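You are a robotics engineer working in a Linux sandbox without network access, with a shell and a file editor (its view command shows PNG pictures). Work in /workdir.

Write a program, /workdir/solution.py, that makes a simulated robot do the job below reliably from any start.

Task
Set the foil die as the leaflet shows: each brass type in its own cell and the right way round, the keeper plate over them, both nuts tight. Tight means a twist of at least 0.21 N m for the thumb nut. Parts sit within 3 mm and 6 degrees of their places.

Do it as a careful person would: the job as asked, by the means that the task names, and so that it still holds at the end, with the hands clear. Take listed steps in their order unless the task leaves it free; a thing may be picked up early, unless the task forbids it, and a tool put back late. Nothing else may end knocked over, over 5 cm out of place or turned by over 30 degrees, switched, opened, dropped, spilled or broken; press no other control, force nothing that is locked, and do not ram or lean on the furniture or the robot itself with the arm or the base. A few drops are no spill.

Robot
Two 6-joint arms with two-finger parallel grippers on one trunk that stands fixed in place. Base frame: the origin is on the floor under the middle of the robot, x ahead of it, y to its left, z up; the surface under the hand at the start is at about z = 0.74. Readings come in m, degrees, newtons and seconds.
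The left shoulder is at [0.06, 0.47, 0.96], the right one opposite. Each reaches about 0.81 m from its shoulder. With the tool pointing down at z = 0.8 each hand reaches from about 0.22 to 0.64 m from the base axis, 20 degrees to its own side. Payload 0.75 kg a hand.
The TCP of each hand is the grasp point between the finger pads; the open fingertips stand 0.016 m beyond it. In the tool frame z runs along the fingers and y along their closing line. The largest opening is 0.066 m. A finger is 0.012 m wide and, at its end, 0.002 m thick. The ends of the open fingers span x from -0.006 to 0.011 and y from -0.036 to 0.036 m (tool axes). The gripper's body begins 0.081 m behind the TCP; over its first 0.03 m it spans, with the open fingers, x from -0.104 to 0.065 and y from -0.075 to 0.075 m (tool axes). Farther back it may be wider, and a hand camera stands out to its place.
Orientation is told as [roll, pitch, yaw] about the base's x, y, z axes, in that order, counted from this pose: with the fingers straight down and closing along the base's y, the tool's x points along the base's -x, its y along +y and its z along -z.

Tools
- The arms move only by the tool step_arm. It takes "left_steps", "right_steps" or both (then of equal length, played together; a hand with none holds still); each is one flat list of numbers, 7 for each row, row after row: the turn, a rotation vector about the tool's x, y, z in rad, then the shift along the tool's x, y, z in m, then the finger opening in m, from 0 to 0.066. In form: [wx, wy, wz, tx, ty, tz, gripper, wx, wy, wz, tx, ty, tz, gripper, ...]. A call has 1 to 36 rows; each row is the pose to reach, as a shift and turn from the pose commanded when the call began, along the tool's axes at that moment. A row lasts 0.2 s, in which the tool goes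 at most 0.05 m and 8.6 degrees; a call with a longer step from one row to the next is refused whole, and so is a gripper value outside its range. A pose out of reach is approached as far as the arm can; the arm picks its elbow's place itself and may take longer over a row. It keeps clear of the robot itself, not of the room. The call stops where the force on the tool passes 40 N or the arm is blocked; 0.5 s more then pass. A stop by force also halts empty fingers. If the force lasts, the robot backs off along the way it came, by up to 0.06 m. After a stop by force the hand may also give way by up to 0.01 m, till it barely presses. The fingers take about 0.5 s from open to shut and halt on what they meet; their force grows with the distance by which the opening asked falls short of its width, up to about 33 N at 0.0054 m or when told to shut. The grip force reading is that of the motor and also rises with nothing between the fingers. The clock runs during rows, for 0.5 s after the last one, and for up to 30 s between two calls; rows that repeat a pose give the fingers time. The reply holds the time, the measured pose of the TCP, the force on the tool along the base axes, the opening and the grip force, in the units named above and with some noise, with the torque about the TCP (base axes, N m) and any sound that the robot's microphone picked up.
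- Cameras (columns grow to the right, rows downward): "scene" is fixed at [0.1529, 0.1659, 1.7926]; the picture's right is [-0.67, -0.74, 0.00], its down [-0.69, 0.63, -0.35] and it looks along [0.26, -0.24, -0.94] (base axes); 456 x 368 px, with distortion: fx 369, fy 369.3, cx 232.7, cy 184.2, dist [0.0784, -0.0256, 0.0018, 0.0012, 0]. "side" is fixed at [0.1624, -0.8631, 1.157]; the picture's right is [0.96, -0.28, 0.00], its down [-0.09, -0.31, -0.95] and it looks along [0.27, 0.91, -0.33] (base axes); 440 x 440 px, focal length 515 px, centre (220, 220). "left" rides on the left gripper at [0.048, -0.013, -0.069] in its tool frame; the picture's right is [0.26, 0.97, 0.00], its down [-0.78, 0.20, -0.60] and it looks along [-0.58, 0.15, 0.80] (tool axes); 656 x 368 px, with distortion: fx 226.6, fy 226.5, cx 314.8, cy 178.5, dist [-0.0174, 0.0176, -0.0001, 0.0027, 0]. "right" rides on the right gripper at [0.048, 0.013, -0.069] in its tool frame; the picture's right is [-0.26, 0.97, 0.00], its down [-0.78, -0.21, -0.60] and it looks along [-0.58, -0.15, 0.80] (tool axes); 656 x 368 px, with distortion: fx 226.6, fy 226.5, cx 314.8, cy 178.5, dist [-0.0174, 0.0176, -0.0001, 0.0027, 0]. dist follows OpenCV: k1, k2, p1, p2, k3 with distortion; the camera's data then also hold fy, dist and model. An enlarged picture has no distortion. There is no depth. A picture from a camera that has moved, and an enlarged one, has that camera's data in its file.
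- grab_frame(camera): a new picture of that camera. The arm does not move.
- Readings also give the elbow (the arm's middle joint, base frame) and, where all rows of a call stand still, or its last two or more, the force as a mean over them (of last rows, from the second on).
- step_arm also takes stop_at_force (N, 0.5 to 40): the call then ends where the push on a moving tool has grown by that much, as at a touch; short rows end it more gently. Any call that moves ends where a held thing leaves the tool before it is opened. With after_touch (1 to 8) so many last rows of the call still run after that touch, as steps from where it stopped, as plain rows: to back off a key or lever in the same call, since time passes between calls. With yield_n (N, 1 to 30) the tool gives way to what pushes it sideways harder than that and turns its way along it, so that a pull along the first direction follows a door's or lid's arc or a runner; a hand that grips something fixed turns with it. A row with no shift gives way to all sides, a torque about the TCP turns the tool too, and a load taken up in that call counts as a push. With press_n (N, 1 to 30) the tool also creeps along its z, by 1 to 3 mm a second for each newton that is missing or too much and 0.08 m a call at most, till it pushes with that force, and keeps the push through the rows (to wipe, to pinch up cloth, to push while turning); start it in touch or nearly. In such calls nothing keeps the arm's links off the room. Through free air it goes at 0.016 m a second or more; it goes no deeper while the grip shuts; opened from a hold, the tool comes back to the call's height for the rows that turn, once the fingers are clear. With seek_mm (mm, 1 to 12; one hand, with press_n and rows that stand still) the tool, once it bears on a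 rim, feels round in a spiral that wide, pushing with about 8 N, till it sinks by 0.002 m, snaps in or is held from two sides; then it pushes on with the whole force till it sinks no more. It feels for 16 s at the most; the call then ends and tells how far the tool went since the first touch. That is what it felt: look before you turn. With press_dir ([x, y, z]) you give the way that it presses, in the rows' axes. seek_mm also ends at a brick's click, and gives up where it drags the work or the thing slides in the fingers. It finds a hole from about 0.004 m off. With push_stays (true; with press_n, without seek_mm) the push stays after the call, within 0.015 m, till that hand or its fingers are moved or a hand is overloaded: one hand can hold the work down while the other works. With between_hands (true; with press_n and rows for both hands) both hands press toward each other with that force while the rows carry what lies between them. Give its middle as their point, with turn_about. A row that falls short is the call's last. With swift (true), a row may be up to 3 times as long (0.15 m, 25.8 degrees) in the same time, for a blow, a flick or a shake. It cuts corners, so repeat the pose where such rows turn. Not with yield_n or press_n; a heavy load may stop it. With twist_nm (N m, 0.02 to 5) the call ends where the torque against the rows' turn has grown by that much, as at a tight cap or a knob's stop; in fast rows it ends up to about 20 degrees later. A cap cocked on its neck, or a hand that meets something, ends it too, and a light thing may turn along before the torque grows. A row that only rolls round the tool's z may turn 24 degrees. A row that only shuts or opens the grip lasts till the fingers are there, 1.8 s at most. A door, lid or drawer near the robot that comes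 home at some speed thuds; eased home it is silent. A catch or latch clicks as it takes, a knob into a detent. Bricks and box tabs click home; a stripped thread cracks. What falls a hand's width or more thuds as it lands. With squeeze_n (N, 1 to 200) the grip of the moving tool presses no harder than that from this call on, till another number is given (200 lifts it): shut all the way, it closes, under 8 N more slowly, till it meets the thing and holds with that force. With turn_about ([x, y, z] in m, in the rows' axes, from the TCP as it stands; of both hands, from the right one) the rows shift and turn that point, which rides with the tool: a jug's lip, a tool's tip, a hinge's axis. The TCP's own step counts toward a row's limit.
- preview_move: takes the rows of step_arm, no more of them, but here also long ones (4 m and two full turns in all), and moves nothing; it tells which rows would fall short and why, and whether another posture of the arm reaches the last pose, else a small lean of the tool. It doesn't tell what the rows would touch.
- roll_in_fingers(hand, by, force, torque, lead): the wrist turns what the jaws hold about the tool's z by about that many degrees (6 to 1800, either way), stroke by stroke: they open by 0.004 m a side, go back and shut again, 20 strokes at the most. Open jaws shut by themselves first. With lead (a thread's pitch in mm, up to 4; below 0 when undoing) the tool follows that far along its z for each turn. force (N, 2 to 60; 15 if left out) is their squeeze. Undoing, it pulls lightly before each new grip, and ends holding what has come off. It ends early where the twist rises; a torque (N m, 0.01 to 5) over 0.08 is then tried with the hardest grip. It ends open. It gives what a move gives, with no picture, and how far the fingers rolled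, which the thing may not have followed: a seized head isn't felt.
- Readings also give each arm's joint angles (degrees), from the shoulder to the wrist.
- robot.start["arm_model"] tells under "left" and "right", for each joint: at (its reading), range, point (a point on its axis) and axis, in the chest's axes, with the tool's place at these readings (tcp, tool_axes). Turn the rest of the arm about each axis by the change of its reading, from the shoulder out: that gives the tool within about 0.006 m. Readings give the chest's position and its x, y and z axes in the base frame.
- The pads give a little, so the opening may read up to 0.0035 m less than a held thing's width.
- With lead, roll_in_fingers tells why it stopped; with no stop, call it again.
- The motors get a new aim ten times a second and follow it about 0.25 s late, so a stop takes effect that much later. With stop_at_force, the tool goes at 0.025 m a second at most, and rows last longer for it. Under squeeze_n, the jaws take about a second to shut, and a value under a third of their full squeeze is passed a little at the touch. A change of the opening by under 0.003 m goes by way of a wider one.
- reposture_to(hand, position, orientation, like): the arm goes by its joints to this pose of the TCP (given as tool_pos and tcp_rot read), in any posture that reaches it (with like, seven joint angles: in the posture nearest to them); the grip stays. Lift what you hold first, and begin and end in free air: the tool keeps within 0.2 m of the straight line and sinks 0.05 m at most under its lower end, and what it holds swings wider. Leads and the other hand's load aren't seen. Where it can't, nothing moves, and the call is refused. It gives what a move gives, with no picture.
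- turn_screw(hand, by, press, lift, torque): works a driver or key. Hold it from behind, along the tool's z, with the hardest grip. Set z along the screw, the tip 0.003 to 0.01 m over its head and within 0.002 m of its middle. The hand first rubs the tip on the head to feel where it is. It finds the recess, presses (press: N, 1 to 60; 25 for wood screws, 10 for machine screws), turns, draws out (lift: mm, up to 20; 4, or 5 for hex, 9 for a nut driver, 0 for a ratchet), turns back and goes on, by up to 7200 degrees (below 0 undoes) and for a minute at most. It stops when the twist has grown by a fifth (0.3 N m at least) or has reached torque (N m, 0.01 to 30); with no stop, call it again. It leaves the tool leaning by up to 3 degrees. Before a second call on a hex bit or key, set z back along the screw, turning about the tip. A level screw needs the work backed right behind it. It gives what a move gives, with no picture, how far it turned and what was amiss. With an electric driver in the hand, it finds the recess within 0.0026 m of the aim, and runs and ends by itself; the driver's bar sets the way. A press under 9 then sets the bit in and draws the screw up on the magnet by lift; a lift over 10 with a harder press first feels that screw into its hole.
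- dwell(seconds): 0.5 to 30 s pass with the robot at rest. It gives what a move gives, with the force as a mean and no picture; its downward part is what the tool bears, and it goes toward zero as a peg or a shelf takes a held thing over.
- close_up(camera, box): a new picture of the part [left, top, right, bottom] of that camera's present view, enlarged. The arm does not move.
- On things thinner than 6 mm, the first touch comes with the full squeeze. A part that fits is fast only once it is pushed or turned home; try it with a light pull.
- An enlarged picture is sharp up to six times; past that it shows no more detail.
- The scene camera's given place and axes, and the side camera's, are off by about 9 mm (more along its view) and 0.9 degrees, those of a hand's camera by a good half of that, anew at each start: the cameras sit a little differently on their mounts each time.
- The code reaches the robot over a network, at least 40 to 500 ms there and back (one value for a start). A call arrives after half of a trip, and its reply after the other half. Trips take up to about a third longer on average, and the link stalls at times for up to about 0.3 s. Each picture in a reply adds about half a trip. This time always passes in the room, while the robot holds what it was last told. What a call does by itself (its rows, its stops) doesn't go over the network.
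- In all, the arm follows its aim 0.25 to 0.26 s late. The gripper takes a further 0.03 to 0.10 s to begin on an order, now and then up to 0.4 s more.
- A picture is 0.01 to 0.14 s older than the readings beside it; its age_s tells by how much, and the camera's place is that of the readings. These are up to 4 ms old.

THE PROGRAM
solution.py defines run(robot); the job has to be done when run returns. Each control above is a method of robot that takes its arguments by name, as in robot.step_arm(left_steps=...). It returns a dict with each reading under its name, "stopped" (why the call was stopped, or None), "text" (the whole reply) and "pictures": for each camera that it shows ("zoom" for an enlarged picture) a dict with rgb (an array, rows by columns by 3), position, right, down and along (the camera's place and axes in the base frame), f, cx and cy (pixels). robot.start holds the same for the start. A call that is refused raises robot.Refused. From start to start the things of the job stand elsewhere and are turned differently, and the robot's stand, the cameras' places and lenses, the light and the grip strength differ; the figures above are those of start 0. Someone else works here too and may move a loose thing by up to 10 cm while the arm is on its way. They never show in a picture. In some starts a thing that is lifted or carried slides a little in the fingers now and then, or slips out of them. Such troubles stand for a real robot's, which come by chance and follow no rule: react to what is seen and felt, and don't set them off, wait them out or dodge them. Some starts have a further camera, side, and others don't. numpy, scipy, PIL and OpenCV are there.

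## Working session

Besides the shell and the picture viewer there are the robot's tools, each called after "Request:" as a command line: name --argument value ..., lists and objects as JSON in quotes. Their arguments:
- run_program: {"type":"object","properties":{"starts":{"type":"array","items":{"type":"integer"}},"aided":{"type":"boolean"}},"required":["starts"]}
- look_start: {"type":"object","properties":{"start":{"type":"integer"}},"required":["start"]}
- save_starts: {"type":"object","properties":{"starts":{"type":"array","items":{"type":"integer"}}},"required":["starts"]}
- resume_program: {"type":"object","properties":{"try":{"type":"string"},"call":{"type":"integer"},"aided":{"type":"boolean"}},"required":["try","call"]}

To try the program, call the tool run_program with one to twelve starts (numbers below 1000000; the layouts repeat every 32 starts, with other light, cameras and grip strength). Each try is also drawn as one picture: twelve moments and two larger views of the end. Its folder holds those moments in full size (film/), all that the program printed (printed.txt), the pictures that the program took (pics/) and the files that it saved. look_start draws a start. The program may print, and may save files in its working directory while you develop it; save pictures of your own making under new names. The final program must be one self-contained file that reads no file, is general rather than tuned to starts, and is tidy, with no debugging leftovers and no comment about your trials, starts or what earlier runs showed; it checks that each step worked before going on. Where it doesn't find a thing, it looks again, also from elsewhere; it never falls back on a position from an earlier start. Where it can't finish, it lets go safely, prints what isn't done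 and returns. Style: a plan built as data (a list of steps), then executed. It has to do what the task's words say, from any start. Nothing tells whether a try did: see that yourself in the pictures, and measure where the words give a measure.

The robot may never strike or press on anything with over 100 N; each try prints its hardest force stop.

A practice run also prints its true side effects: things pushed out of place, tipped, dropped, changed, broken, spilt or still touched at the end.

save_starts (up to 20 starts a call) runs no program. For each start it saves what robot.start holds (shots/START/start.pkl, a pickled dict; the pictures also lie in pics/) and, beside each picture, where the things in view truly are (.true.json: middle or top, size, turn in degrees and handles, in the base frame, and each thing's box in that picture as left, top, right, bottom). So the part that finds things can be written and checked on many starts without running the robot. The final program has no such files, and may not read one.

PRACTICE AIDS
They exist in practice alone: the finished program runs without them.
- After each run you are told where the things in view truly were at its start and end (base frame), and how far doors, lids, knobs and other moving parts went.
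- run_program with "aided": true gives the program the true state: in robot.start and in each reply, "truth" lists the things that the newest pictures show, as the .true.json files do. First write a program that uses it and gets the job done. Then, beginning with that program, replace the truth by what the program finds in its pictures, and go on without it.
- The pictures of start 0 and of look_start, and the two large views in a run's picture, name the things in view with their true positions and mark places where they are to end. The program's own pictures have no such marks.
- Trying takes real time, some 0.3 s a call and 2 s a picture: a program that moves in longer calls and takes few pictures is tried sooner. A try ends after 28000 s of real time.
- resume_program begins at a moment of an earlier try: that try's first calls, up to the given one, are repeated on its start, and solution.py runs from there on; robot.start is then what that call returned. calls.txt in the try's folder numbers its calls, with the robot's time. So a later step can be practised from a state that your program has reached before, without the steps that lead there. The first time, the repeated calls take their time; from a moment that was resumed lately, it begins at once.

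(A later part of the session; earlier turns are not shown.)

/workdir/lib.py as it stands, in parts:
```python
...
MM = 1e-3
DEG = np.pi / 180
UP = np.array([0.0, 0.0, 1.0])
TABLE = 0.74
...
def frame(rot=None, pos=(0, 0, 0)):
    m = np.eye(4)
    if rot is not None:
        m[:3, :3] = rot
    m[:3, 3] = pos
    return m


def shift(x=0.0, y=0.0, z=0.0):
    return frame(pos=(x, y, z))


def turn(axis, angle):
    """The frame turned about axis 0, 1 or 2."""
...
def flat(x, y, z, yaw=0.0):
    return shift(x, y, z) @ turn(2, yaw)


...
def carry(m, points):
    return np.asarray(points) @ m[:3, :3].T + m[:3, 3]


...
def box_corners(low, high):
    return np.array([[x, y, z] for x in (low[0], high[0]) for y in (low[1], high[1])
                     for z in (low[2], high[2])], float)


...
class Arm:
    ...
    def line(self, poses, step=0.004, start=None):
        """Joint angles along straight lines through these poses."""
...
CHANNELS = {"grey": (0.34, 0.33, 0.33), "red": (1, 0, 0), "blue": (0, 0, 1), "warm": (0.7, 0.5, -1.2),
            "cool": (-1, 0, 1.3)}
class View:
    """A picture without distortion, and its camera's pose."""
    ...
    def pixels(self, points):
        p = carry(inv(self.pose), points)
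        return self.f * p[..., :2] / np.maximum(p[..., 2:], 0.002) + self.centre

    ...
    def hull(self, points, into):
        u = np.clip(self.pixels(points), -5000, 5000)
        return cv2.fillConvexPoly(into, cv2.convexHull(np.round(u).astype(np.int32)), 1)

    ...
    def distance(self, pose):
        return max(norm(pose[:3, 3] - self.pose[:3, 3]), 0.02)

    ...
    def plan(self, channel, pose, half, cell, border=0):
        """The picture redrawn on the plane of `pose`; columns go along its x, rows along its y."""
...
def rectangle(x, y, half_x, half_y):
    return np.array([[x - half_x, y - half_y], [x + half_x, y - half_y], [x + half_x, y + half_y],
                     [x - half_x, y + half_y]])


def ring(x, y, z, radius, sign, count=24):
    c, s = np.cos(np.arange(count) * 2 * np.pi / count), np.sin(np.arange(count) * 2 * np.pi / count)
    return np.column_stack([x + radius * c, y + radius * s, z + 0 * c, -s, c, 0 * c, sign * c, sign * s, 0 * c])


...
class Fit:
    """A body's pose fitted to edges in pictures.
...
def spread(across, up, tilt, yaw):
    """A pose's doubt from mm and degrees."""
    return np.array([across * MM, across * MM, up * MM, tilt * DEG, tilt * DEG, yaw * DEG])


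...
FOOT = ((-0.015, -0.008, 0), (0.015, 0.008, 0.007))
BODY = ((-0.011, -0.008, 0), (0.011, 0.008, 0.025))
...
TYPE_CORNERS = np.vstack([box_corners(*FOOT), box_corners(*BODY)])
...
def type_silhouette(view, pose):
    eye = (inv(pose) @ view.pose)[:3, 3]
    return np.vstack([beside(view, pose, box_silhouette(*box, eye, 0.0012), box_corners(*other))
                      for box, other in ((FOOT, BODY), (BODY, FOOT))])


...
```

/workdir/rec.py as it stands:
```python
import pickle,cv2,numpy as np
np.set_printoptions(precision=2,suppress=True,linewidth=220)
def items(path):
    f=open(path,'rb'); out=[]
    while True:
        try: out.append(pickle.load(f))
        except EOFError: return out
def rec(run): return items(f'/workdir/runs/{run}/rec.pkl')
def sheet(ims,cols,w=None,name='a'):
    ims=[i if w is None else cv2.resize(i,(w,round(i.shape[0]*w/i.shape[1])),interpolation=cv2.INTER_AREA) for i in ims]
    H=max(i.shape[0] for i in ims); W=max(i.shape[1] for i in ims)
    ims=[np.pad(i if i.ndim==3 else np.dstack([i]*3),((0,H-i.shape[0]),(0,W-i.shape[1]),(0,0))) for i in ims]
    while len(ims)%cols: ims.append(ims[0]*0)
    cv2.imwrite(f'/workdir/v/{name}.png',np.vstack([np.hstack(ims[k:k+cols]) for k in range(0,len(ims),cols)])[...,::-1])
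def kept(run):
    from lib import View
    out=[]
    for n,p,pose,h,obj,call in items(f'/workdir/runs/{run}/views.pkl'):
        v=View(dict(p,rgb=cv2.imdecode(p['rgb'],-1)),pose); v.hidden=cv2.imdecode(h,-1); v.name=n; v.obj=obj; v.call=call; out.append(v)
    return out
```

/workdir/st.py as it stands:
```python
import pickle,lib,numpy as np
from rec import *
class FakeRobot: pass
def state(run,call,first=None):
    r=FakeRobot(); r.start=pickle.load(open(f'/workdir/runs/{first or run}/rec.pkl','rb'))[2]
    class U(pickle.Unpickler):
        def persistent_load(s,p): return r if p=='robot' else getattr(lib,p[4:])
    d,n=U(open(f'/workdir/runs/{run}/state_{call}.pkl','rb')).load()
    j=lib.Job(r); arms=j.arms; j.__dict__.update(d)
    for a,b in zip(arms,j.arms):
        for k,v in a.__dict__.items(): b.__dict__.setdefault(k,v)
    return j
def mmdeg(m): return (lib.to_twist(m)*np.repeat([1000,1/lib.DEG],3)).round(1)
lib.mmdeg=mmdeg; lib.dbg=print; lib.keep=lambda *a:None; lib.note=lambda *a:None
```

View /workdir/v/a.png

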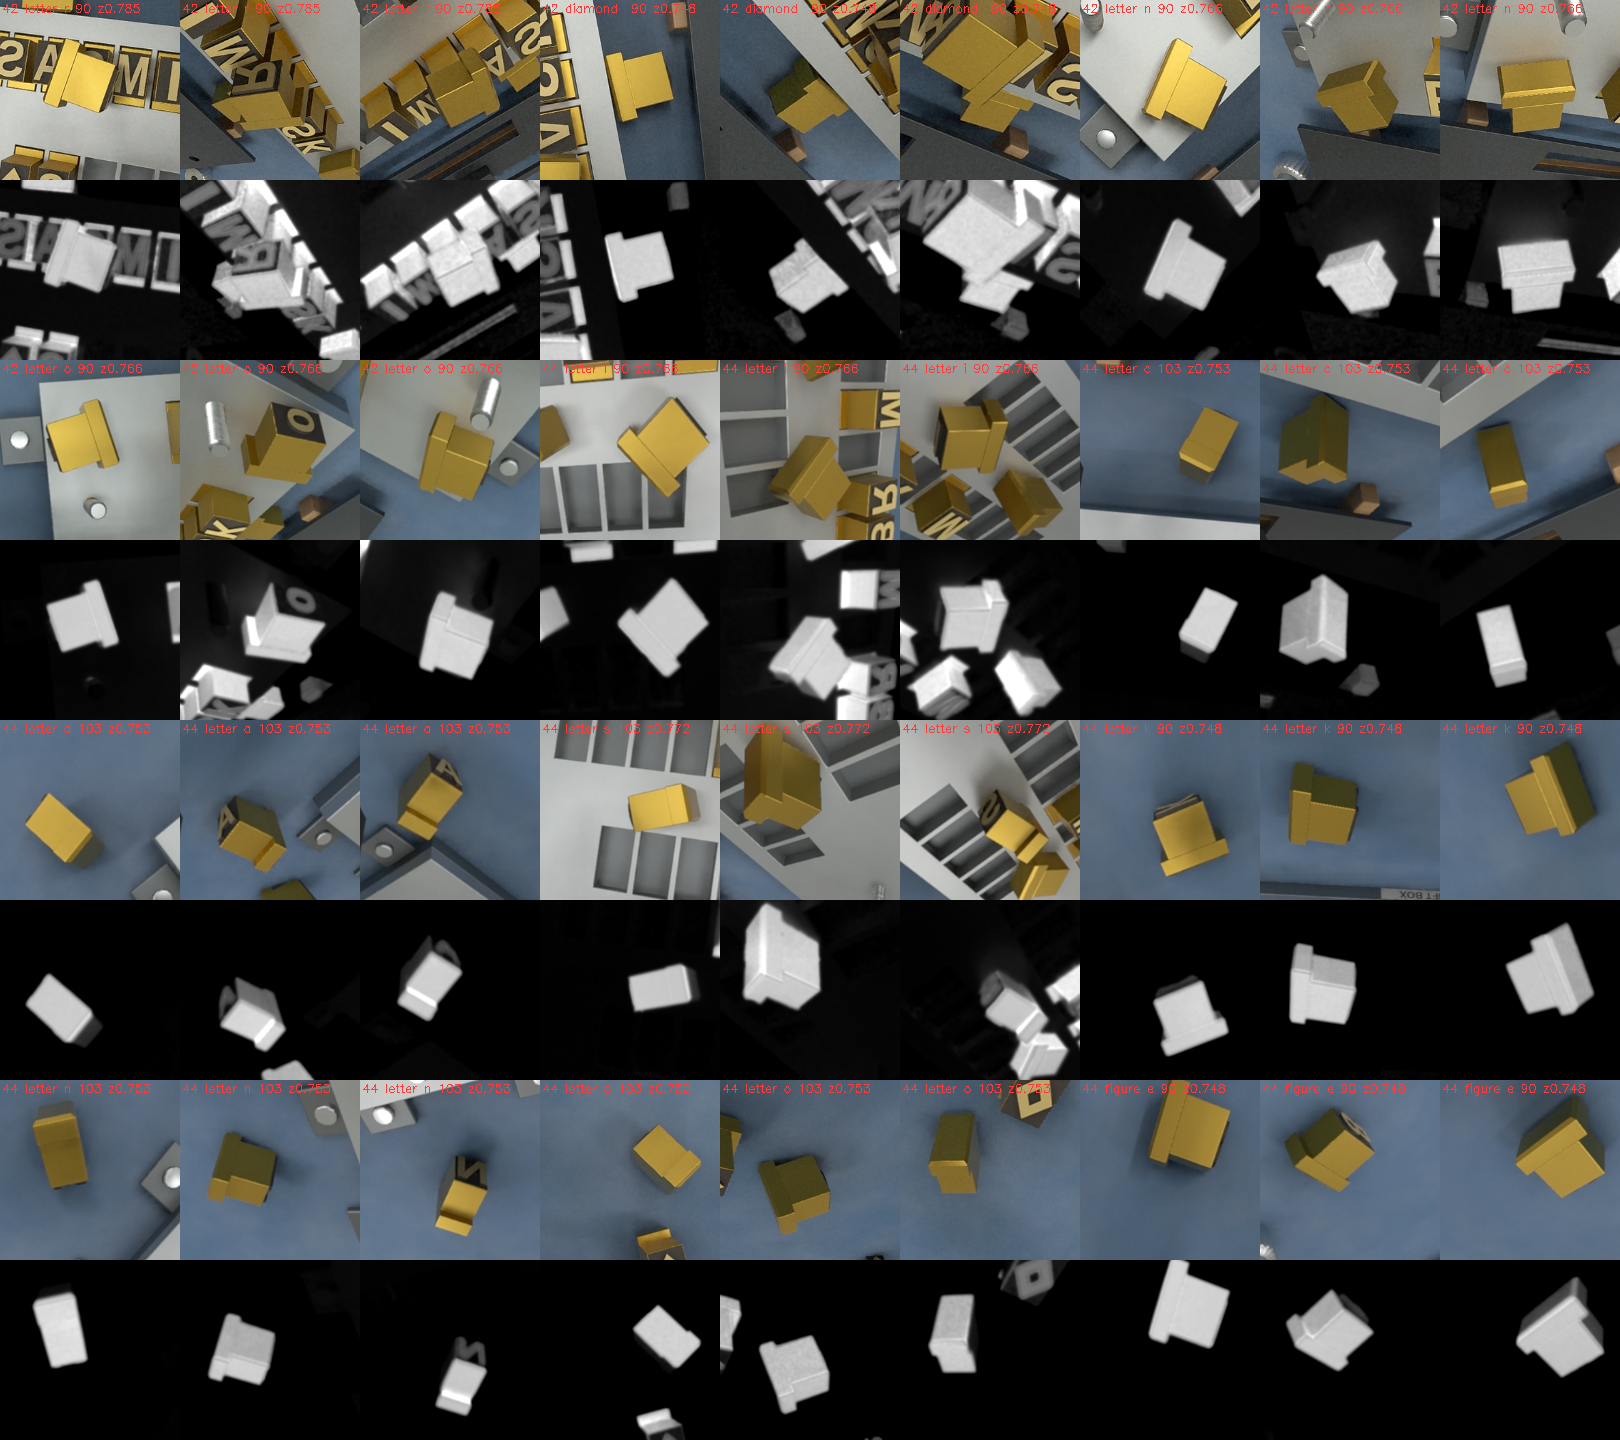

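```bash
cd /workdir && cat > t9.py <<'E'
from st import *
from lib import *
import sys,time
def chan(view,name,blur=0.8):
    return view.channel(name,blur)
_old=View.channel
def channel(self,name,blur=0.8):
    if name=='brass':
        if (name,blur) not in self.channels:
            g=cv2.GaussianBlur(np.float32(self.rgb),(0,0),blur)
            self.channels[name,blur]=200*np.clip((g[...,1]-g[...,2])/(g[...,1]+g[...,2]+10),0,0.5)*(self.hidden==0)+ 0*self.hidden.astype(np.float32)
        return self.channels[name,blur]
    return _old(self,name,blur)
View.channel=channel
TYPE_RESTS=[np.eye(4),turn(0,90*DEG),turn(1,103*DEG),turn(0,np.pi)]
MID=shift(z=0.0125)
TOP=box_corners((-.011,-.008,.025),(.011,.008,.025))
def facing(view,point):
    z=view.pose[:3,3]-point; z/=norm(z); x=np.cross(view.pose[:3,1],z); x/=norm(x)
    return frame(np.column_stack([x,np.cross(z,x),z]),point)
def search(views,centre,room,zs):
    cell=0.001; half=0.026
    g=np.arange(-room,room+1e-6,0.0015)
    grid=np.array(list(itertools.product(g,g,zs)))+centre
    data=[]
    for v in views:
        plane=facing(v,centre); eye=v.distance(plane)
        def proj(p,plane=plane,eye=eye):
            p=carry(inv(plane),p); return p[:,:2]*eye/(eye-p[:,2:])/cell
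        u=np.round(proj(grid)).astype(int); n=abs(u).max()
        gain=v.plan('gain',plane,[n*cell+half]*2,cell)
        data.append((v,proj,u+n,gain))
    res=[]
    for k,rest in enumerate(TYPE_RESTS):
        for yaw in np.arange(0,360,10)*DEG:
            pose=flat(*centre,yaw)@rest@inv(MID); tot=0; area=0
            for v,proj,u,gain in data:
                t=np.zeros((53,53),np.float32)
                for pts,val in [(box_corners(*FOOT),1),(box_corners(*BODY),1)]+[(TOP,-0.3)]*int((inv(pose)@v.pose)[2,3]>0.025):
                    cv2.fillConvexPoly(t,cv2.convexHull(np.round((proj(carry(pose,pts))+26)*16).astype(np.int32)),val,shift=4)
                s=cv2.matchTemplate(gain,t,cv2.TM_CCORR)
                s=cv2.dilate(s,np.ones((3,3)))
                tot=tot+s[u[:,1],u[:,0]]; area+=(t>0).sum()
            i=tot.argmax(); res.append((tot[i],tot[i]/area,k,frame(pos=grid[i]-centre)@pose))
    return sorted(res,key=lambda r:-r[0])
def prep(v,job):
    b=v.channel('brass',1.2)/200
    gain=np.clip((b-0.28)/0.1,-1,1)
    known=v.hidden.copy()
    for p in job.types:
        if p.pose is not None:
            for box in (FOOT,BODY): v.hull(carry(p.pose,box_corners(*box)),known)
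    known=cv2.dilate(known,np.ones((7,7)))
    gain=np.where(v.hidden>0,0,np.where(known>0,np.minimum(gain,0.1),gain)).astype(np.float32)
    v.channels={k:x for k,x in v.channels.items()}
    v.gain=gain
_old2=View.channel
View.channel=lambda s,n,b=0.8: s.gain if n=='gain' else _old2(s,n,b)
def draw(v,pose,col):
    im=v.im
    for box in (FOOT,BODY):
        c=v.pixels(carry(pose,box_corners(*box)))
        for i in range(8):
            for j in (1,2,4):
                if i&j==0: cv2.line(im,tuple(np.round(c[i]).astype(int).tolist()),tuple(np.round(c[i|j]).astype(int).tolist()),col,1)
if __name__=='__main__':
  ims=[]
  for run,call in (('031_start42',359),('031_start43',305),('031_start44',288),('031_start46',287)):
    job=state(run,call)
    V=[v for v in kept(run) if v.name.startswith('round')]
    for k in range(0,len(V),3):
        vs=V[k:k+3]; o=vs[0].obj
        if 'type' not in o['name']: continue
        for v in vs: prep(v,job)
        c=np.array(o['centre']); t0=time.time()
        r=search(vs,np.array([c[0],c[1],0.765]),0.025,np.arange(-0.024,0.03,0.003))
        r=search(vs,(r[0][3]@MID)[:3,3],0.006,np.arange(-0.006,0.0061,0.002))
        other=max(x[0] for x in r if x[2]!=r[0][2])
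        fit=Fit(vs,r[0][3],lambda v,p:[(type_silhouette(v,p),'brass',None)],spread(3,3,3,5),(10,6,4,3))
        print(run[-2:],o['name'][:10].ljust(10),o['tilt'],o['yaw'],'| rest',r[0][2],round(r[0][0]),round(r[0][1],2),'other',round(other),'d',((fit.pose@MID)[:3,3]-c)*1000,'fit',round(fit.share,2),mmdeg(inv(r[0][3])@fit.pose),'low',round((carry(fit.pose,TYPE_CORNERS)[:,2].min()-TABLE)*1000,1),round(time.time()-t0,1))
        for v in vs:
            v.im=(255*(v.rgb/255.)**.75).astype(np.uint8); draw(v,fit.pose,(255,0,0))
            u=v.pixels((fit.pose@MID)[:3,3]); s=v.f/v.distance(fit.pose)*0.001/2.2
            ims.append(cv2.warpAffine(v.im,np.array([[s,0,u[0]-s*60],[0,s,u[1]-s*60]]),(120,120),flags=cv2.WARP_INVERSE_MAP|cv2.INTER_LINEAR))
  sheet(ims,12)
E
python3 t9.py
```

```text
42 letter r t 90 -160.0 | rest 1 541 0.26 other 414 d [ 4.35  4.53 -1.11] fit 0.49 [ 0.9  0.1 -1.2  1.1 -1.3 -0.5] low 35.5 0.4
42 diamond ty 90 131.0 | rest 1 1596 0.64 other 1426 d [ 4.58  3.15 -0.81] fit 0.36 [-1.1 -0.   1.1 -0.9  3.6  2.2] low -1.6 0.4
42 letter n t 90 18.0 | rest 1 1962 0.77 other 1578 d [ 4.77  4.03 -0.14] fit 0.59 [-0.2 -1.1  1.4  0.3  1.2  2.2] low 17.3 0.4
42 letter o t 90 145.0 | rest 1 1788 0.83 other 1450 d [ 5.22  4.2  -1.68] fit 0.47 [-2.1 -0.4 -1.1  1.4  2.4 -0.3] low 16.0 0.4
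43 letter r t 90 -103.0 | rest 1 1769 0.72 other 1505 d [ 7.16  3.57 -0.15] fit 0.53 [-0.4  0.3  0.7  2.2  1.1 -2. ] low 17.0 0.4
43 letter a t 90 -83.0 | rest 1 1917 0.84 other 1448 d [ 7.94  3.75 -0.43] fit 0.55 [ 1.   0.  -1.8 -2.4 -3.  -1.6] low 16.6 0.4
43 letter s t 90 -50.0 | rest 1 1468 0.66 other 1112 d [ 7.29  3.54 -0.2 ] fit 0.52 [-0.1 -1.1 -0.3 -4.   3.6  0.8] low -1.2 0.4
43 letter k t 90 173.0 | rest 1 1954 0.78 other 1655 d [ 6.98  3.15 -0.57] fit 0.65 [-1.   1.   0.6  2.5  4.  -5. ] low -2.1 0.4
43 letter n t 180 29.0 | rest 2 1371 0.73 other 1352 d [7.26 3.16 1.19] fit 0.35 [ 1.4  1.5 -0.4  1.1 -2.1  1.2] low 1.4 0.4
43 letter o t 103 -131.0 | rest 2 1330 0.6 other 1062 d [ 6.98  4.   -0.94] fit 0.45 [ 0.1  0.9  0.   0.7 -0.9 -1. ] low -1.6 0.4
43 figure eig 90 -11.0 | rest 1 1833 0.76 other 1545 d [7.8  4.11 0.03] fit 0.45 [-0.5  1.5 -0.1  2.3 -0.5 -2.8] low -1.0 0.6
43 diamond ty 90 135.0 | rest 1 1743 0.85 other 1278 d [ 6.91  3.24 -1.71] fit 0.66 [0.8 2.  1.1 3.3 2.  1.1] low -2.6 0.4
44 letter r t 0 -90.0 | rest 0 342 0.27 other 63 d [-26.52  -9.39  27.8 ] fit 0.05 [ 2.1  1.8 -2.2 -0.4 -1.2 -0.6] low 38.9 0.4
44 letter i t 90 132.0 | rest 1 1741 0.72 other 1452 d [  1.28 -14.13  -0.41] fit 0.37 [-0.4  0.2 -0.7 -1.6  0.5 -1.3] low 16.9 0.4
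44 letter m t 0 -90.0 | rest 2 1600 0.76 other 1408 d [-31.97  14.65   6.81] fit 0.41 [ 0.1  0.9  1.   0.8 -0.4  0.4] low 17.3 0.4
44 letter c t 103 -113.0 | rest 2 1293 0.6 other 1115 d [  2.97 -16.34  -0.85] fit 0.47 [-1.8 -0.3 -2.2  3.2  0.5  0.8] low -1.5 0.4
44 letter a t 103 100.0 | rest 0 385 0.36 other -46 d [-10.44  -9.2   25.77] fit 0.09 [-0.1  0.1 -0.2  3.   3.9  3.8] low 24.9 0.4
44 letter s t 103 -161.0 | rest 2 1373 0.7 other 1136 d [  3.02 -14.99  -1.14] fit 0.49 [-1.5 -2.3 -1.  -6.3 -1.1 -3.1] low 17.1 0.4
44 letter k t 90 81.0 | rest 1 1772 0.74 other 1430 d [  0.87 -12.54  -0.22] fit 0.51 [-0.8  1.   0.5  0.9  2.1  2.6] low -0.9 0.4
44 diamond ty 0 -70.0 | rest 0 -614 -0.46 other -1328 d [28.   -8.78 41.72] fit 0.06 [-2.5 -2.8 -2.2 -4.7 -3.1  4.6] low 41.8 0.4
44 letter n t 103 -40.0 | rest 2 1282 0.71 other 861 d [ -0.61 -14.8   -0.38] fit 0.33 [-0.4  2.5 -0.8  7.9 -0.4  2.4] low -0.9 0.4
44 letter o t 103 -42.0 | rest 2 1172 0.51 other 998 d [  7.98 -17.08  -2.82] fit 0.29 [ 0.5  1.2 -2.  -4.9 -1.  -4.2] low -3.7 0.5
44 figure eig 90 -98.0 | rest 1 1446 0.6 other 1350 d [ -2.11 -16.28  -1.7 ] fit 0.44 [-2.2  1.  -0.3 -1.2  4.3  0.9] low -2.2 0.4
44 diamond ty 103 -146.0 | rest 2 1307 0.75 other 829 d [  4.99 -17.09  -0.86] fit 0.49 [-1.7  2.2 -1.2  7.  -0.9  2.6] low -1.5 0.4
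46 letter b t 90 -37.0 | rest 1 1855 0.79 other 1482 d [ 12.34 -11.58  -0.38] fit 0.51 [-1.2  0.7 -0.3 -4.2 -1.  -0.6] low -1.4 0.4
46 letter r t 0 -90.0 | rest 1 1530 0.72 other 1345 d [-18.54  -8.21   1.97] fit 0.49 [-0.6 -0.2 -0.5 -5.1  3.   0.9] low 16.7 0.5
46 letter i t 90 -169.0 | rest 1 1655 0.85 other 1239 d [ 12.93 -11.73  -2.34] fit 0.47 [ 0.6 -3.  -2.6 -3.2 -2.6 -3.1] low -3.8 0.4
46 letter m t 7 -90.0 | rest 3 1239 0.55 other 1216 d [ 14.5  -30.51  -2.73] fit 0.15 [ 1.2  0.7 -0.2  4.1  3.7  0. ] low 7.5 0.4
46 letter c t 0 -171.0 | rest 0 720 0.65 other -286 d [ 13.63 -11.98  -0.89] fit 0.37 [ 1.6 -0.3 -1.9 -2.1 -2.3 -1.4] low -0.3 0.4
46 letter a t 0 26.0 | rest 0 898 0.74 other 63 d [ 12.46 -11.74  -0.39] fit 0.49 [ 1.  -0.4 -2.4 -0.1  0.8  4.8] low 18.9 0.4
46 letter s t 103 47.0 | rest 2 1054 0.6 other 799 d [ 12.27 -11.53  -0.44] fit 0.43 [-0.8 -1.6 -0.2 -6.5  1.  -0.9] low 17.8 0.4
46 letter k t 102 90.0 | rest 1 1492 0.69 other 1346 d [-19.88 -29.47  -1.95] fit 0.49 [-1.3 -0.5 -1.4 -2.4  2.3  3.4] low 16.7 0.4
46 diamond ty 90 105.0 | rest 1 1281 0.66 other 1095 d [ 13.6  -11.2   -0.68] fit 0.44 [-2.3 -0.8 -0.8 -5.2  2.9  0.6] low 16.1 0.4
46 letter n t 103 -58.0 | rest 1 1725 0.75 other 1294 d [-26.26 -19.45  -5.42] fit 0.61 [-0.8  2.2 -0.6  2.6 -0.3  1. ] low -1.2 0.4
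46 letter o t 90 -96.0 | rest 1 1653 0.72 other 1243 d [ 12.54 -11.79  -1.4 ] fit 0.37 [-0.5  0.6  0.3  0.   3.3  1. ] low -1.7 0.4
46 figure eig 90 144.0 | rest 1 1794 0.75 other 1499 d [ 12.82 -12.22  -0.27] fit 0.51 [ 0.6  1.6 -0.3 -0.5  1.1  3. ] low -1.2 0.4
46 diamond ty 103 -67.0 | rest 2 1115 0.5 other 1056 d [ 12.74 -11.61  -2.51] fit 0.43 [ 2.5  0.   0.7  0.9 -0.5 -1.8] low -3.2 0.4
```

View /workdir/v/a.png

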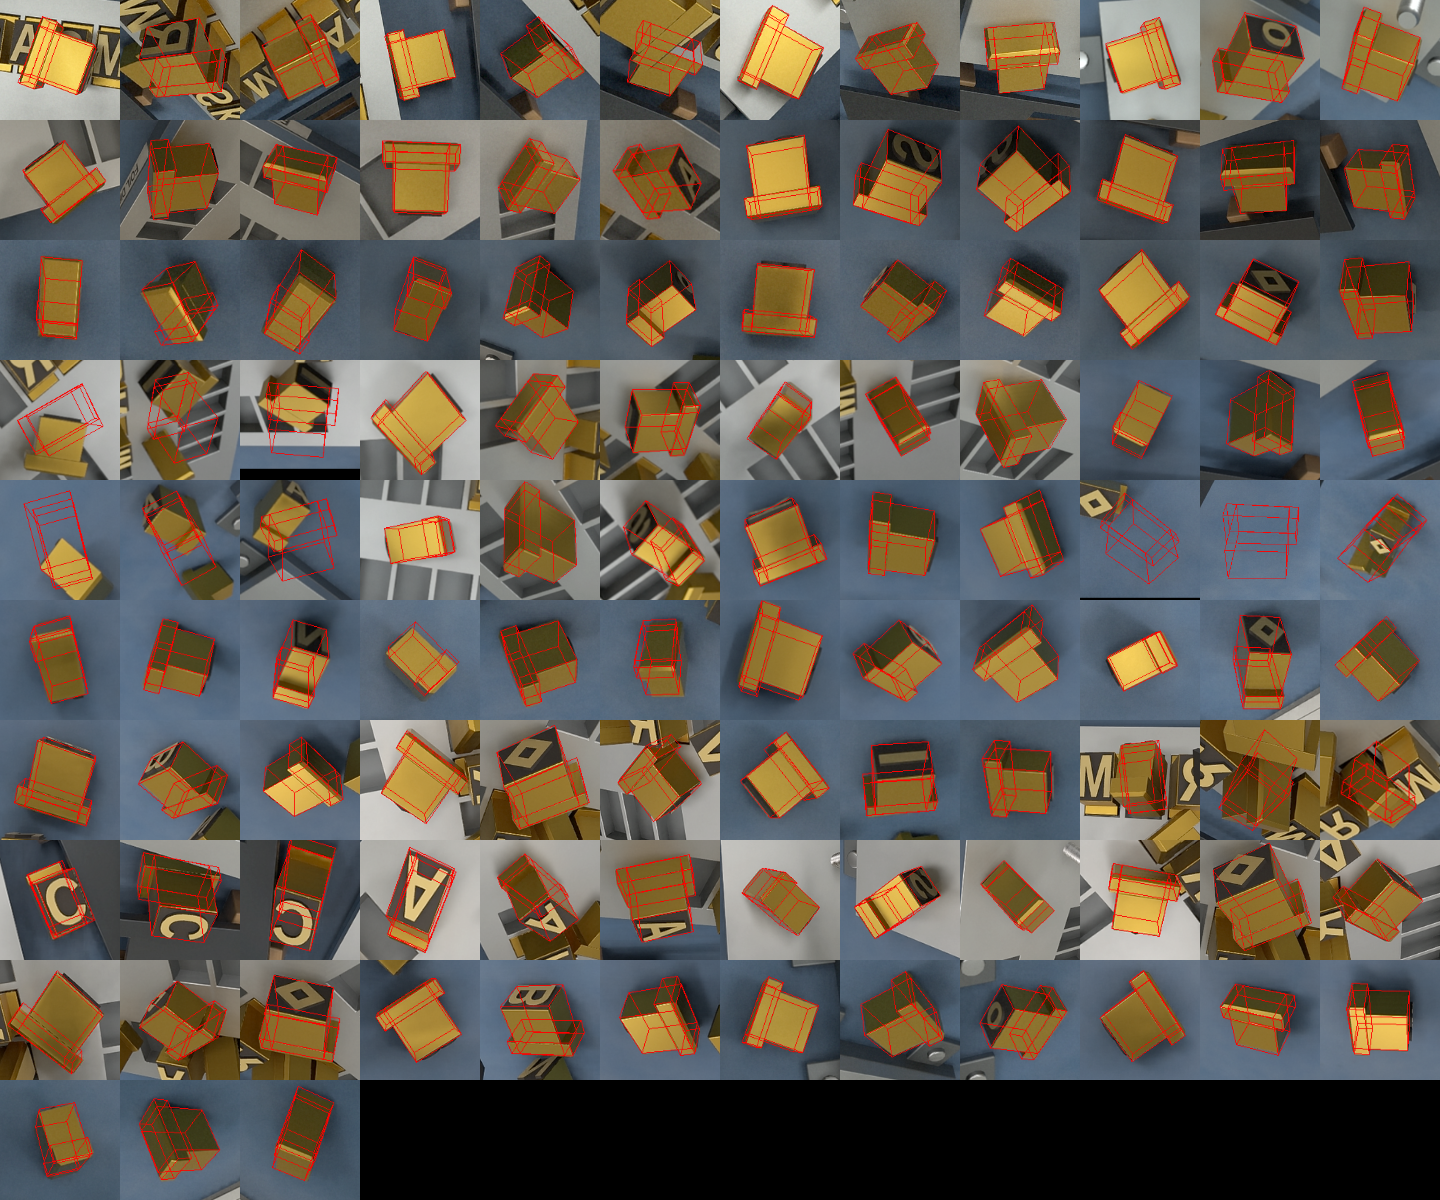

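```bash
cd /workdir && cat > t10.py <<'E'
from lib import *
from rec import *
import sys
ims=[]
for run in ('031_start42','031_start43','031_start44','031_start46'):
    V=[v for v in kept(run) if v.name.startswith('round')]
    for v in V:
        o=v.obj
        if 'nut' not in o['name']: continue
        off={'42':(4.7,4,0),'43':(7.3,3.5,0),'44':(2,-15,0),'46':(12.7,-11.7,0)}[run[-2:]]
        rgb=v.rgb.astype(np.float32); g=cv2.GaussianBlur(rgb,(0,0),1.5)
        c=np.array(o['centre'])+np.array(off)*MM
        u=v.pixels(c); s=v.f/v.distance(frame(pos=c))*0.001/3
        M=np.array([[s,0,u[0]-s*90],[0,s,u[1]-s*90]])
        a=cv2.warpAffine(v.rgb,M,(180,180),flags=cv2.WARP_INVERSE_MAP|cv2.INTER_LINEAR)
        L=np.log(cv2.GaussianBlur(a.astype(np.float32),(0,0),1)+8)
        med=np.median(L.reshape(-1,3),0)
        d=L-med; chroma=d[...,0]-d[...,2]; lum=d.mean(2)
        tex=cv2.GaussianBlur(abs(lum-cv2.GaussianBlur(lum,(0,0),3)),(0,0),2)
        a=(255*(a/255.)**.75).astype(np.uint8)
        cv2.putText(a,f"{run[-2:]} {o['tilt']} z{o['centre'][2]}",(2,12),0,.4,(255,60,60),1)
        m=np.dstack([np.clip(abs(chroma)*600,0,255),np.clip(tex*3000,0,255),np.clip(abs(lum)*400,0,255)]).astype(np.uint8)
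        ims.append(np.vstack([a,m]))
print(len(ims))
sheet(ims[:36],9)
E
python3 t10.py
```

```text
24
```

View /workdir/v/a.png

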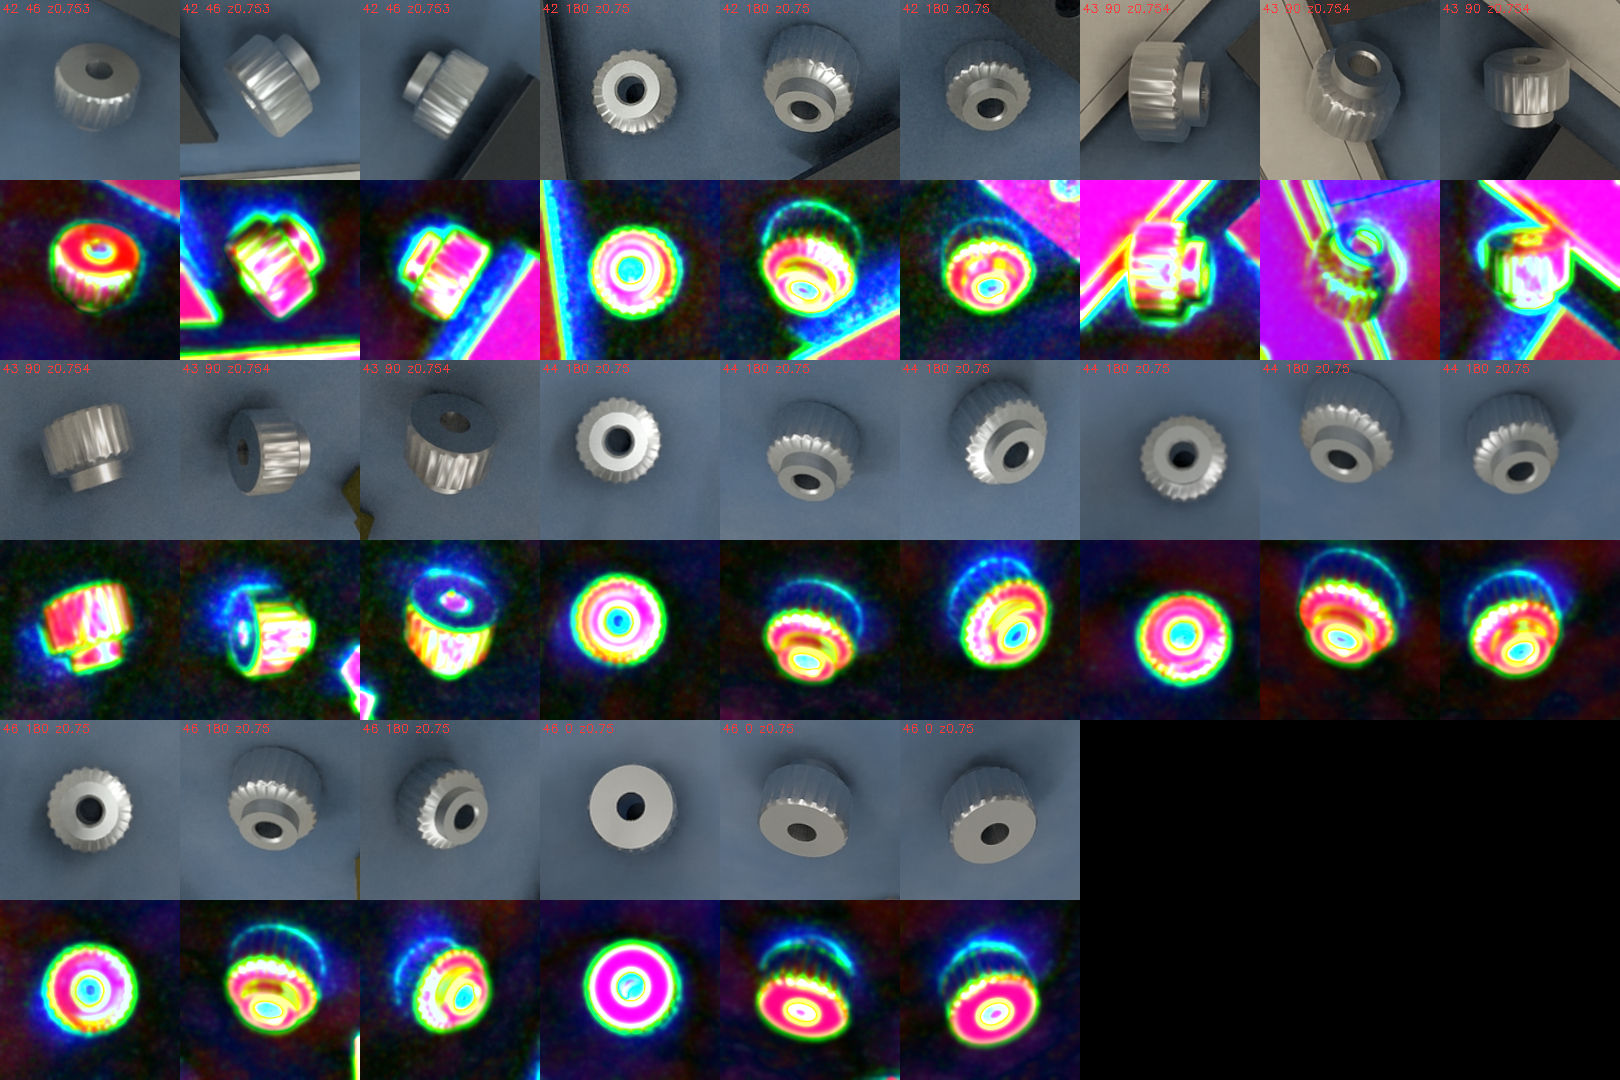

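```bash
cd /workdir && cat > t11.py <<'E'
from st import *
from lib import *
import sys,time
def prism(lower,upper,z0,z1,brass):
    a=np.c_[lower,np.full(len(lower),z0)]; b=np.c_[upper,np.full(len(upper),z1)]
    return [(np.array([a[k-1],a[k],b[k],b[k-1]]),brass) for k in range(len(a))]
def lid(c,z,up,brass): return [(np.c_[c,np.full(len(c),z)][::up],brass)]
def circle(r,n=20): return ring(0,0,0,r,1,n)[:,:2]
F=rectangle(0,0,.015,.008); B=rectangle(0,0,.011,.008)
TYPE_SOLIDS=[lid(F,0,-1,1)+prism(F,F,0,.007,1)+lid(F,.007,1,1), prism(B,B,.007,.025,1)+lid(B,.025,1,0)]
def lathe(profile):
    return sum((prism(circle(r0*MM),circle(r1*MM),z0*MM,z1*MM,0) for (r0,z0),(r1,z1) in zip(profile,profile[1:])),[])
NUT_SOLIDS=[lathe([(8.8,0),(8.8,5.5)])+lid(circle(.0088),0,-1,0)+lid(circle(.0045),0,-1,0), lathe([(8.8,5.5),(14,7.5),(13.8,20)])+lid(circle(.0138),.02,1,0)+lid(circle(.0045),.02,1,0)]
def rest(m,solids):
    pts=carry(m,np.vstack([f for s in solids for f,_ in s])); mid=carry(m,(0,0,0.012))
    return shift(-mid[0],-mid[1],-pts[:,2].min())@m
KIND={'type':(TYPE_SOLIDS,[rest(m,TYPE_SOLIDS) for m in (np.eye(4),turn(0,90*DEG),turn(1,103*DEG),turn(0,np.pi))]),
      'nut':(NUT_SOLIDS,[rest(turn(1,a*DEG),NUT_SOLIDS) for a in (0,46,90,180)])}
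def facing(view,point):
    z=view.pose[:3,3]-point; z/=norm(z); x=np.cross(view.pose[:3,1],z); x/=norm(x)
    return frame(np.column_stack([x,np.cross(z,x),z]),point)
SOFT=float(sys.argv[1]) if len(sys.argv)>1 else 0.05
LAM=float(sys.argv[2]) if len(sys.argv)>2 else 0.1
PEN=float(sys.argv[3]) if len(sys.argv)>3 else 0.15
def grain(img,soft):
    gx,gy=(cv2.Sobel(img,cv2.CV_32F,a,1-a).reshape(*img.shape[:2],-1)/8 for a in (1,0))
    return np.dstack([(gx*gx-gy*gy).sum(2),(2*gx*gy).sum(2)])/((gx*gx+gy*gy).sum(2)+soft**2)[...,None]
def halve(a): return cv2.GaussianBlur(a,(0,0),1.2)[::2,::2]
CHANNELS['green']=(0,1,0)
def portrait(solids,pose,plane,eye):
    img=np.zeros((105,105,2),np.float32); m=inv(plane)@pose; e=carry(inv(m),(0,0,eye))
    for solid in solids[::1 if e[2]>0.0065 else -1]:
        for k,(f,brass) in enumerate(solid):
            if np.cross(f[1]-f[0],f[2]-f[1])@(e-f[0])>0:
                p=carry(m,f); u=p[:,:2]*eye/(eye-p[:,2:])/0.0005+52
                cv2.fillConvexPoly(img,np.round(u*16).astype(np.int32),(1+(k*7%11),brass),shift=4)
    return img
def search(views,kind,centre,room,levels,yaws,rests=None,step=0.0015):
    solids,R=KIND[kind]; cell=0.001; half=0.026
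    g=np.arange(-room,room+1e-6,step)
    grid=np.array(list(itertools.product(g+centre[0],g+centre[1],levels)))
    mid=grid.mean(0); data=[]
    for v in views:
        plane=facing(v,mid+0.012*UP); eye=v.distance(plane)
        p=carry(inv(plane),grid+0.012*UP); u=np.round(p[:,:2]*eye/(eye-p[:,2:])/cell).astype(int); n=abs(u).max()
        rgb=np.dstack([v.plan(c,plane,[n*cell+half]*2,cell/2) for c in ('red','green','blue')])
        v.channels['free',0.8]=v.channels['free',1]=v.channels['free',2]=v.free; v.channels['open',0.8]=v.channels['open',1]=v.channels['open',2]=np.float32(v.hidden==0)
        free,op=(cv2.erode(v.plan(c,plane,[n*cell+half]*2,cell/2),np.ones((5,5))) for c in ('free','open'))
        b=np.clip(((rgb[...,1]-rgb[...,2])/(rgb[...,1]+rgb[...,2]+10)-0.2)/0.15,-1,0.1+0.9*free)
        data.append((plane,eye,u+n,halve(np.float32(np.dstack([grain(np.log(rgb+10),SOFT)*(0.4+0.6*free[...,None]),LAM*b])*op[...,None]))))
    res=[]
    for k,r in enumerate(R):
        if rests is not None and k not in rests: continue
        for yaw in yaws:
            pose=flat(*mid,yaw)@r; tot=0; area=0
            for plane,eye,u,gain in data:
                img=portrait(solids,pose,plane,eye)
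                gr=grain(img[...,0].copy(),0.1); t=halve(np.dstack([gr,img[...,1]]))
                s=cv2.matchTemplate(gain,t,cv2.TM_CCORR)
                s=cv2.dilate(s,np.ones((3,3)))
                tot=tot+s[u[:,1],u[:,0]]; area+=(t[...,:2]**2).sum()
            i=tot.argmax(); res.append((tot[i]-PEN*area,tot[i]/area,k,frame(pos=grid[i]-mid)@pose,grid[i],yaw))
    return sorted(res,key=lambda r:-r[0])
def prep(v,job):
    known=v.hidden.copy()
    for p in job.types:
        if p.pose is not None and p.done:
            for box in (FOOT,BODY): v.hull(carry(p.pose,box_corners(*box)),known)
    v.free=np.float32(known==0)
def draw(v,kind,pose,col):
    e=(inv(pose)@v.pose)[:3,3]
    for s in KIND[kind][0]:
        for f,_ in s:
            if np.cross(f[1]-f[0],f[2]-f[1])@(e-f[0])>0: cv2.polylines(v.im,[np.round(v.pixels(carry(pose,f))).astype(np.int32)],True,col,1)
if __name__=='__main__':
  ims=[]
  for run,call in (('031_start42',359),('031_start43',305),('031_start44',288),('031_start46',287)):
    job=state(run,call)
    V=[v for v in kept(run) if v.name.startswith('round')]
    off=np.array({'42':(4.7,4,0),'43':(7.3,3.5,0),'44':(2,-15,0),'46':(12.7,-11.7,0)}[run[-2:]])*MM
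    for k in range(0,len(V),3):
        vs=V[k:k+3]; o=vs[0].obj; kind='type' if 'type' in o['name'] else 'nut'
        if o['tilt']<10 and o['yaw']==-90: continue
        for v in vs: prep(v,job)
        c=np.array(o['centre'])+off; t0=time.time()
        r=search(vs,kind,c+(0.006,-0.005,0),0.02,TABLE+np.arange(0,0.04,0.0035),np.arange(0,360,10)*DEG)
        rr=[]
        for j in range(4):
            b=next(x for x in r if x[2]==j)
            rr.append(search(vs,kind,b[4],0.004,np.maximum(b[4][2]+np.arange(-0.004,0.0041,0.002),TABLE),b[5]+np.arange(-12,13,3)*DEG,[j],0.001)[0])
        b=max(rr,key=lambda x:x[0])
        print(run[-2:],o['name'][:10].ljust(10),str(o['tilt']).rjust(3),'| rest',b[2],[round(x[0]) for x in rr],round(b[1],2),'d',(carry(b[3],(0,0,.0135 if kind=='type' else .01))-c)*1000,'low',round((b[4][2]-TABLE)*1000,1),round(time.time()-t0,1))
        for v in vs:
            v.im=(255*(v.rgb/255.)**.75).astype(np.uint8); draw(v,kind,b[3],(255,0,0))
            u=v.pixels(carry(b[3],(0,0,.012))); s=v.f/v.distance(b[3])*0.001/2.2
            ims.append(cv2.warpAffine(v.im,np.array([[s,0,u[0]-s*60],[0,s,u[1]-s*60]]),(120,120),flags=cv2.WARP_INVERSE_MAP|cv2.INTER_LINEAR))
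  sheet(ims,12)
E
time python3 t11.py
```

```text
42 letter r t  90 | rest 1 [75, 164, 95, 99] 0.82 d [-1.26 -1.98 -0.5 ] low 36.5 1.3
42 diamond ty  90 | rest 1 [160, 368, 181, 218] 1.56 d [-0.5  -1.92  0.  ] low 0.0 1.4
42 letter n t  90 | rest 1 [211, 496, 228, 290] 1.95 d [-0.59 -0.49 -0.5 ] low 17.5 1.4
42 letter o t  90 | rest 1 [148, 452, 259, 219] 2.06 d [-0.84  0.46 -0.5 ] low 17.5 1.4
42 thumb nut   46 | rest 1 [104, 222, 98, 58] 0.69 d [-2.    1.44  0.28] low 0.0 2.1
42 thumb nut  180 | rest 3 [136, 107, 112, 182] 0.64 d [-2. -1.  0.] low 0.0 1.9
43 letter r t  90 | rest 1 [186, 468, 247, 235] 1.96 d [-0.62  0.09 -0.5 ] low 17.5 1.3
43 letter a t  90 | rest 1 [192, 482, 260, 259] 1.9 d [-1.26  0.32 -0.5 ] low 17.5 1.3
43 letter s t  90 | rest 1 [160, 477, 179, 172] 1.86 d [-0.32  0.84  0.  ] low 0.0 1.3
43 letter k t  90 | rest 1 [178, 459, 200, 219] 2.05 d [-0.07 -0.94  0.  ] low 0.0 1.2
43 letter n t 180 | rest 3 [166, 155, 296, 430] 1.72 d [-1.5 -0.5 -2.5] low 0.0 1.2
43 letter o t 103 | rest 2 [213, 152, 433, 274] 1.69 d [1.07 0.5  0.31] low 0.0 1.2
43 figure eig  90 | rest 1 [168, 489, 238, 197] 1.82 d [-0.3  -1.25  0.  ] low 0.0 1.4
43 diamond ty  90 | rest 1 [148, 481, 171, 158] 1.89 d [-1.32  1.49  0.  ] low 0.0 1.3
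43 thumb nut   90 | rest 2 [86, 70, 199, 46] 0.64 d [-1.53  0.71  0.  ] low 0.0 2.0
43 thumb nut   90 | rest 2 [60, 71, 214, 33] 0.8 d [0.14 0.46 0.  ] low 0.0 1.9
44 letter i t  90 | rest 1 [173, 461, 210, 241] 1.7 d [-0.54 -0.15 -0.5 ] low 17.5 1.2
44 letter c t 103 | rest 2 [224, 105, 369, 247] 1.85 d [-0.16 -1.59  0.31] low 0.0 1.2
44 letter a t 103 | rest 2 [167, 174, 395, 256] 1.5 d [-2.95 -0.18  0.31] low 0.0 1.4
44 letter s t 103 | rest 2 [200, 174, 429, 280] 1.81 d [-0.43  1.4  -1.19] low 17.5 1.4
44 letter k t  90 | rest 1 [201, 453, 145, 155] 2.1 d [-1.32  3.49  0.  ] low 0.0 1.3
44 diamond ty   0 | rest 0 [-57, -122, -113, -145] -0.05 d [26.5  9.5 40. ] low 40.5 1.3
44 letter n t 103 | rest 2 [192, 199, 374, 237] 1.91 d [-2.5   1.07  0.31] low 0.0 1.2
44 letter o t 103 | rest 2 [208, 195, 383, 237] 1.63 d [2.52 0.55 0.31] low 0.0 1.3
44 figure eig  90 | rest 1 [176, 473, 190, 167] 1.7 d [-5.5  -2.08  0.  ] low 0.0 1.3
44 diamond ty 103 | rest 2 [186, 221, 408, 261] 1.67 d [ 2.2  -0.77  0.31] low 0.0 1.3
44 thumb nut  180 | rest 3 [108, 79, 77, 152] 0.55 d [ 4.  -0.5  0. ] low 0.0 1.8
44 thumb nut  180 | rest 3 [128, 98, 103, 175] 0.61 d [-6.5 -2.   2. ] low 2.0 1.9
46 letter b t  90 | rest 1 [181, 507, 220, 227] 1.91 d [-1.91 -1.01  0.  ] low 0.0 1.3
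46 letter i t  90 | rest 1 [168, 444, 175, 167] 1.81 d [-3.1   2.02  0.  ] low 0.0 1.3
46 letter c t   0 | rest 0 [310, 85, 143, 139] 1.34 d [ 0.  -2.   1.5] low 2.0 1.2
46 letter a t   0 | rest 0 [344, 119, 191, 211] 1.41 d [-1.5 -0.5  1. ] low 19.5 1.3
46 letter s t 103 | rest 2 [234, 155, 415, 328] 1.44 d [-0.88 -0.44 -1.19] low 17.5 1.2
46 letter k t 102 | rest 2 [93, 113, 142, 132] 0.75 d [-0.55  2.35 -2.69] low 12.0 1.3
46 diamond ty  90 | rest 1 [120, 331, 213, 163] 1.36 d [-1.1  -0.52 -0.5 ] low 17.5 1.3
46 letter n t 103 | rest 2 [225, 204, 448, 264] 1.81 d [-1.73 -1.3   0.31] low 0.0 1.3
46 letter o t  90 | rest 1 [170, 463, 183, 198] 1.73 d [-1.18 -0.84  0.  ] low 0.0 1.2
46 figure eig  90 | rest 1 [175, 483, 158, 175] 2.07 d [-0.35 -0.96  0.  ] low 0.0 1.2
46 diamond ty 103 | rest 2 [213, 137, 354, 222] 1.72 d [-2.15  1.07  0.31] low 0.0 1.3
46 thumb nut  180 | rest 3 [102, 92, 63, 134] 0.51 d [-1.5  0.5  0. ] low 0.0 1.9
46 thumb nut    0 | rest 0 [208, 97, 100, 94] 0.87 d [-2.  -2.5  0. ] low 0.0 2.0
real	1m0.393s
user	1m0.028s
sys	0m0.330s
```

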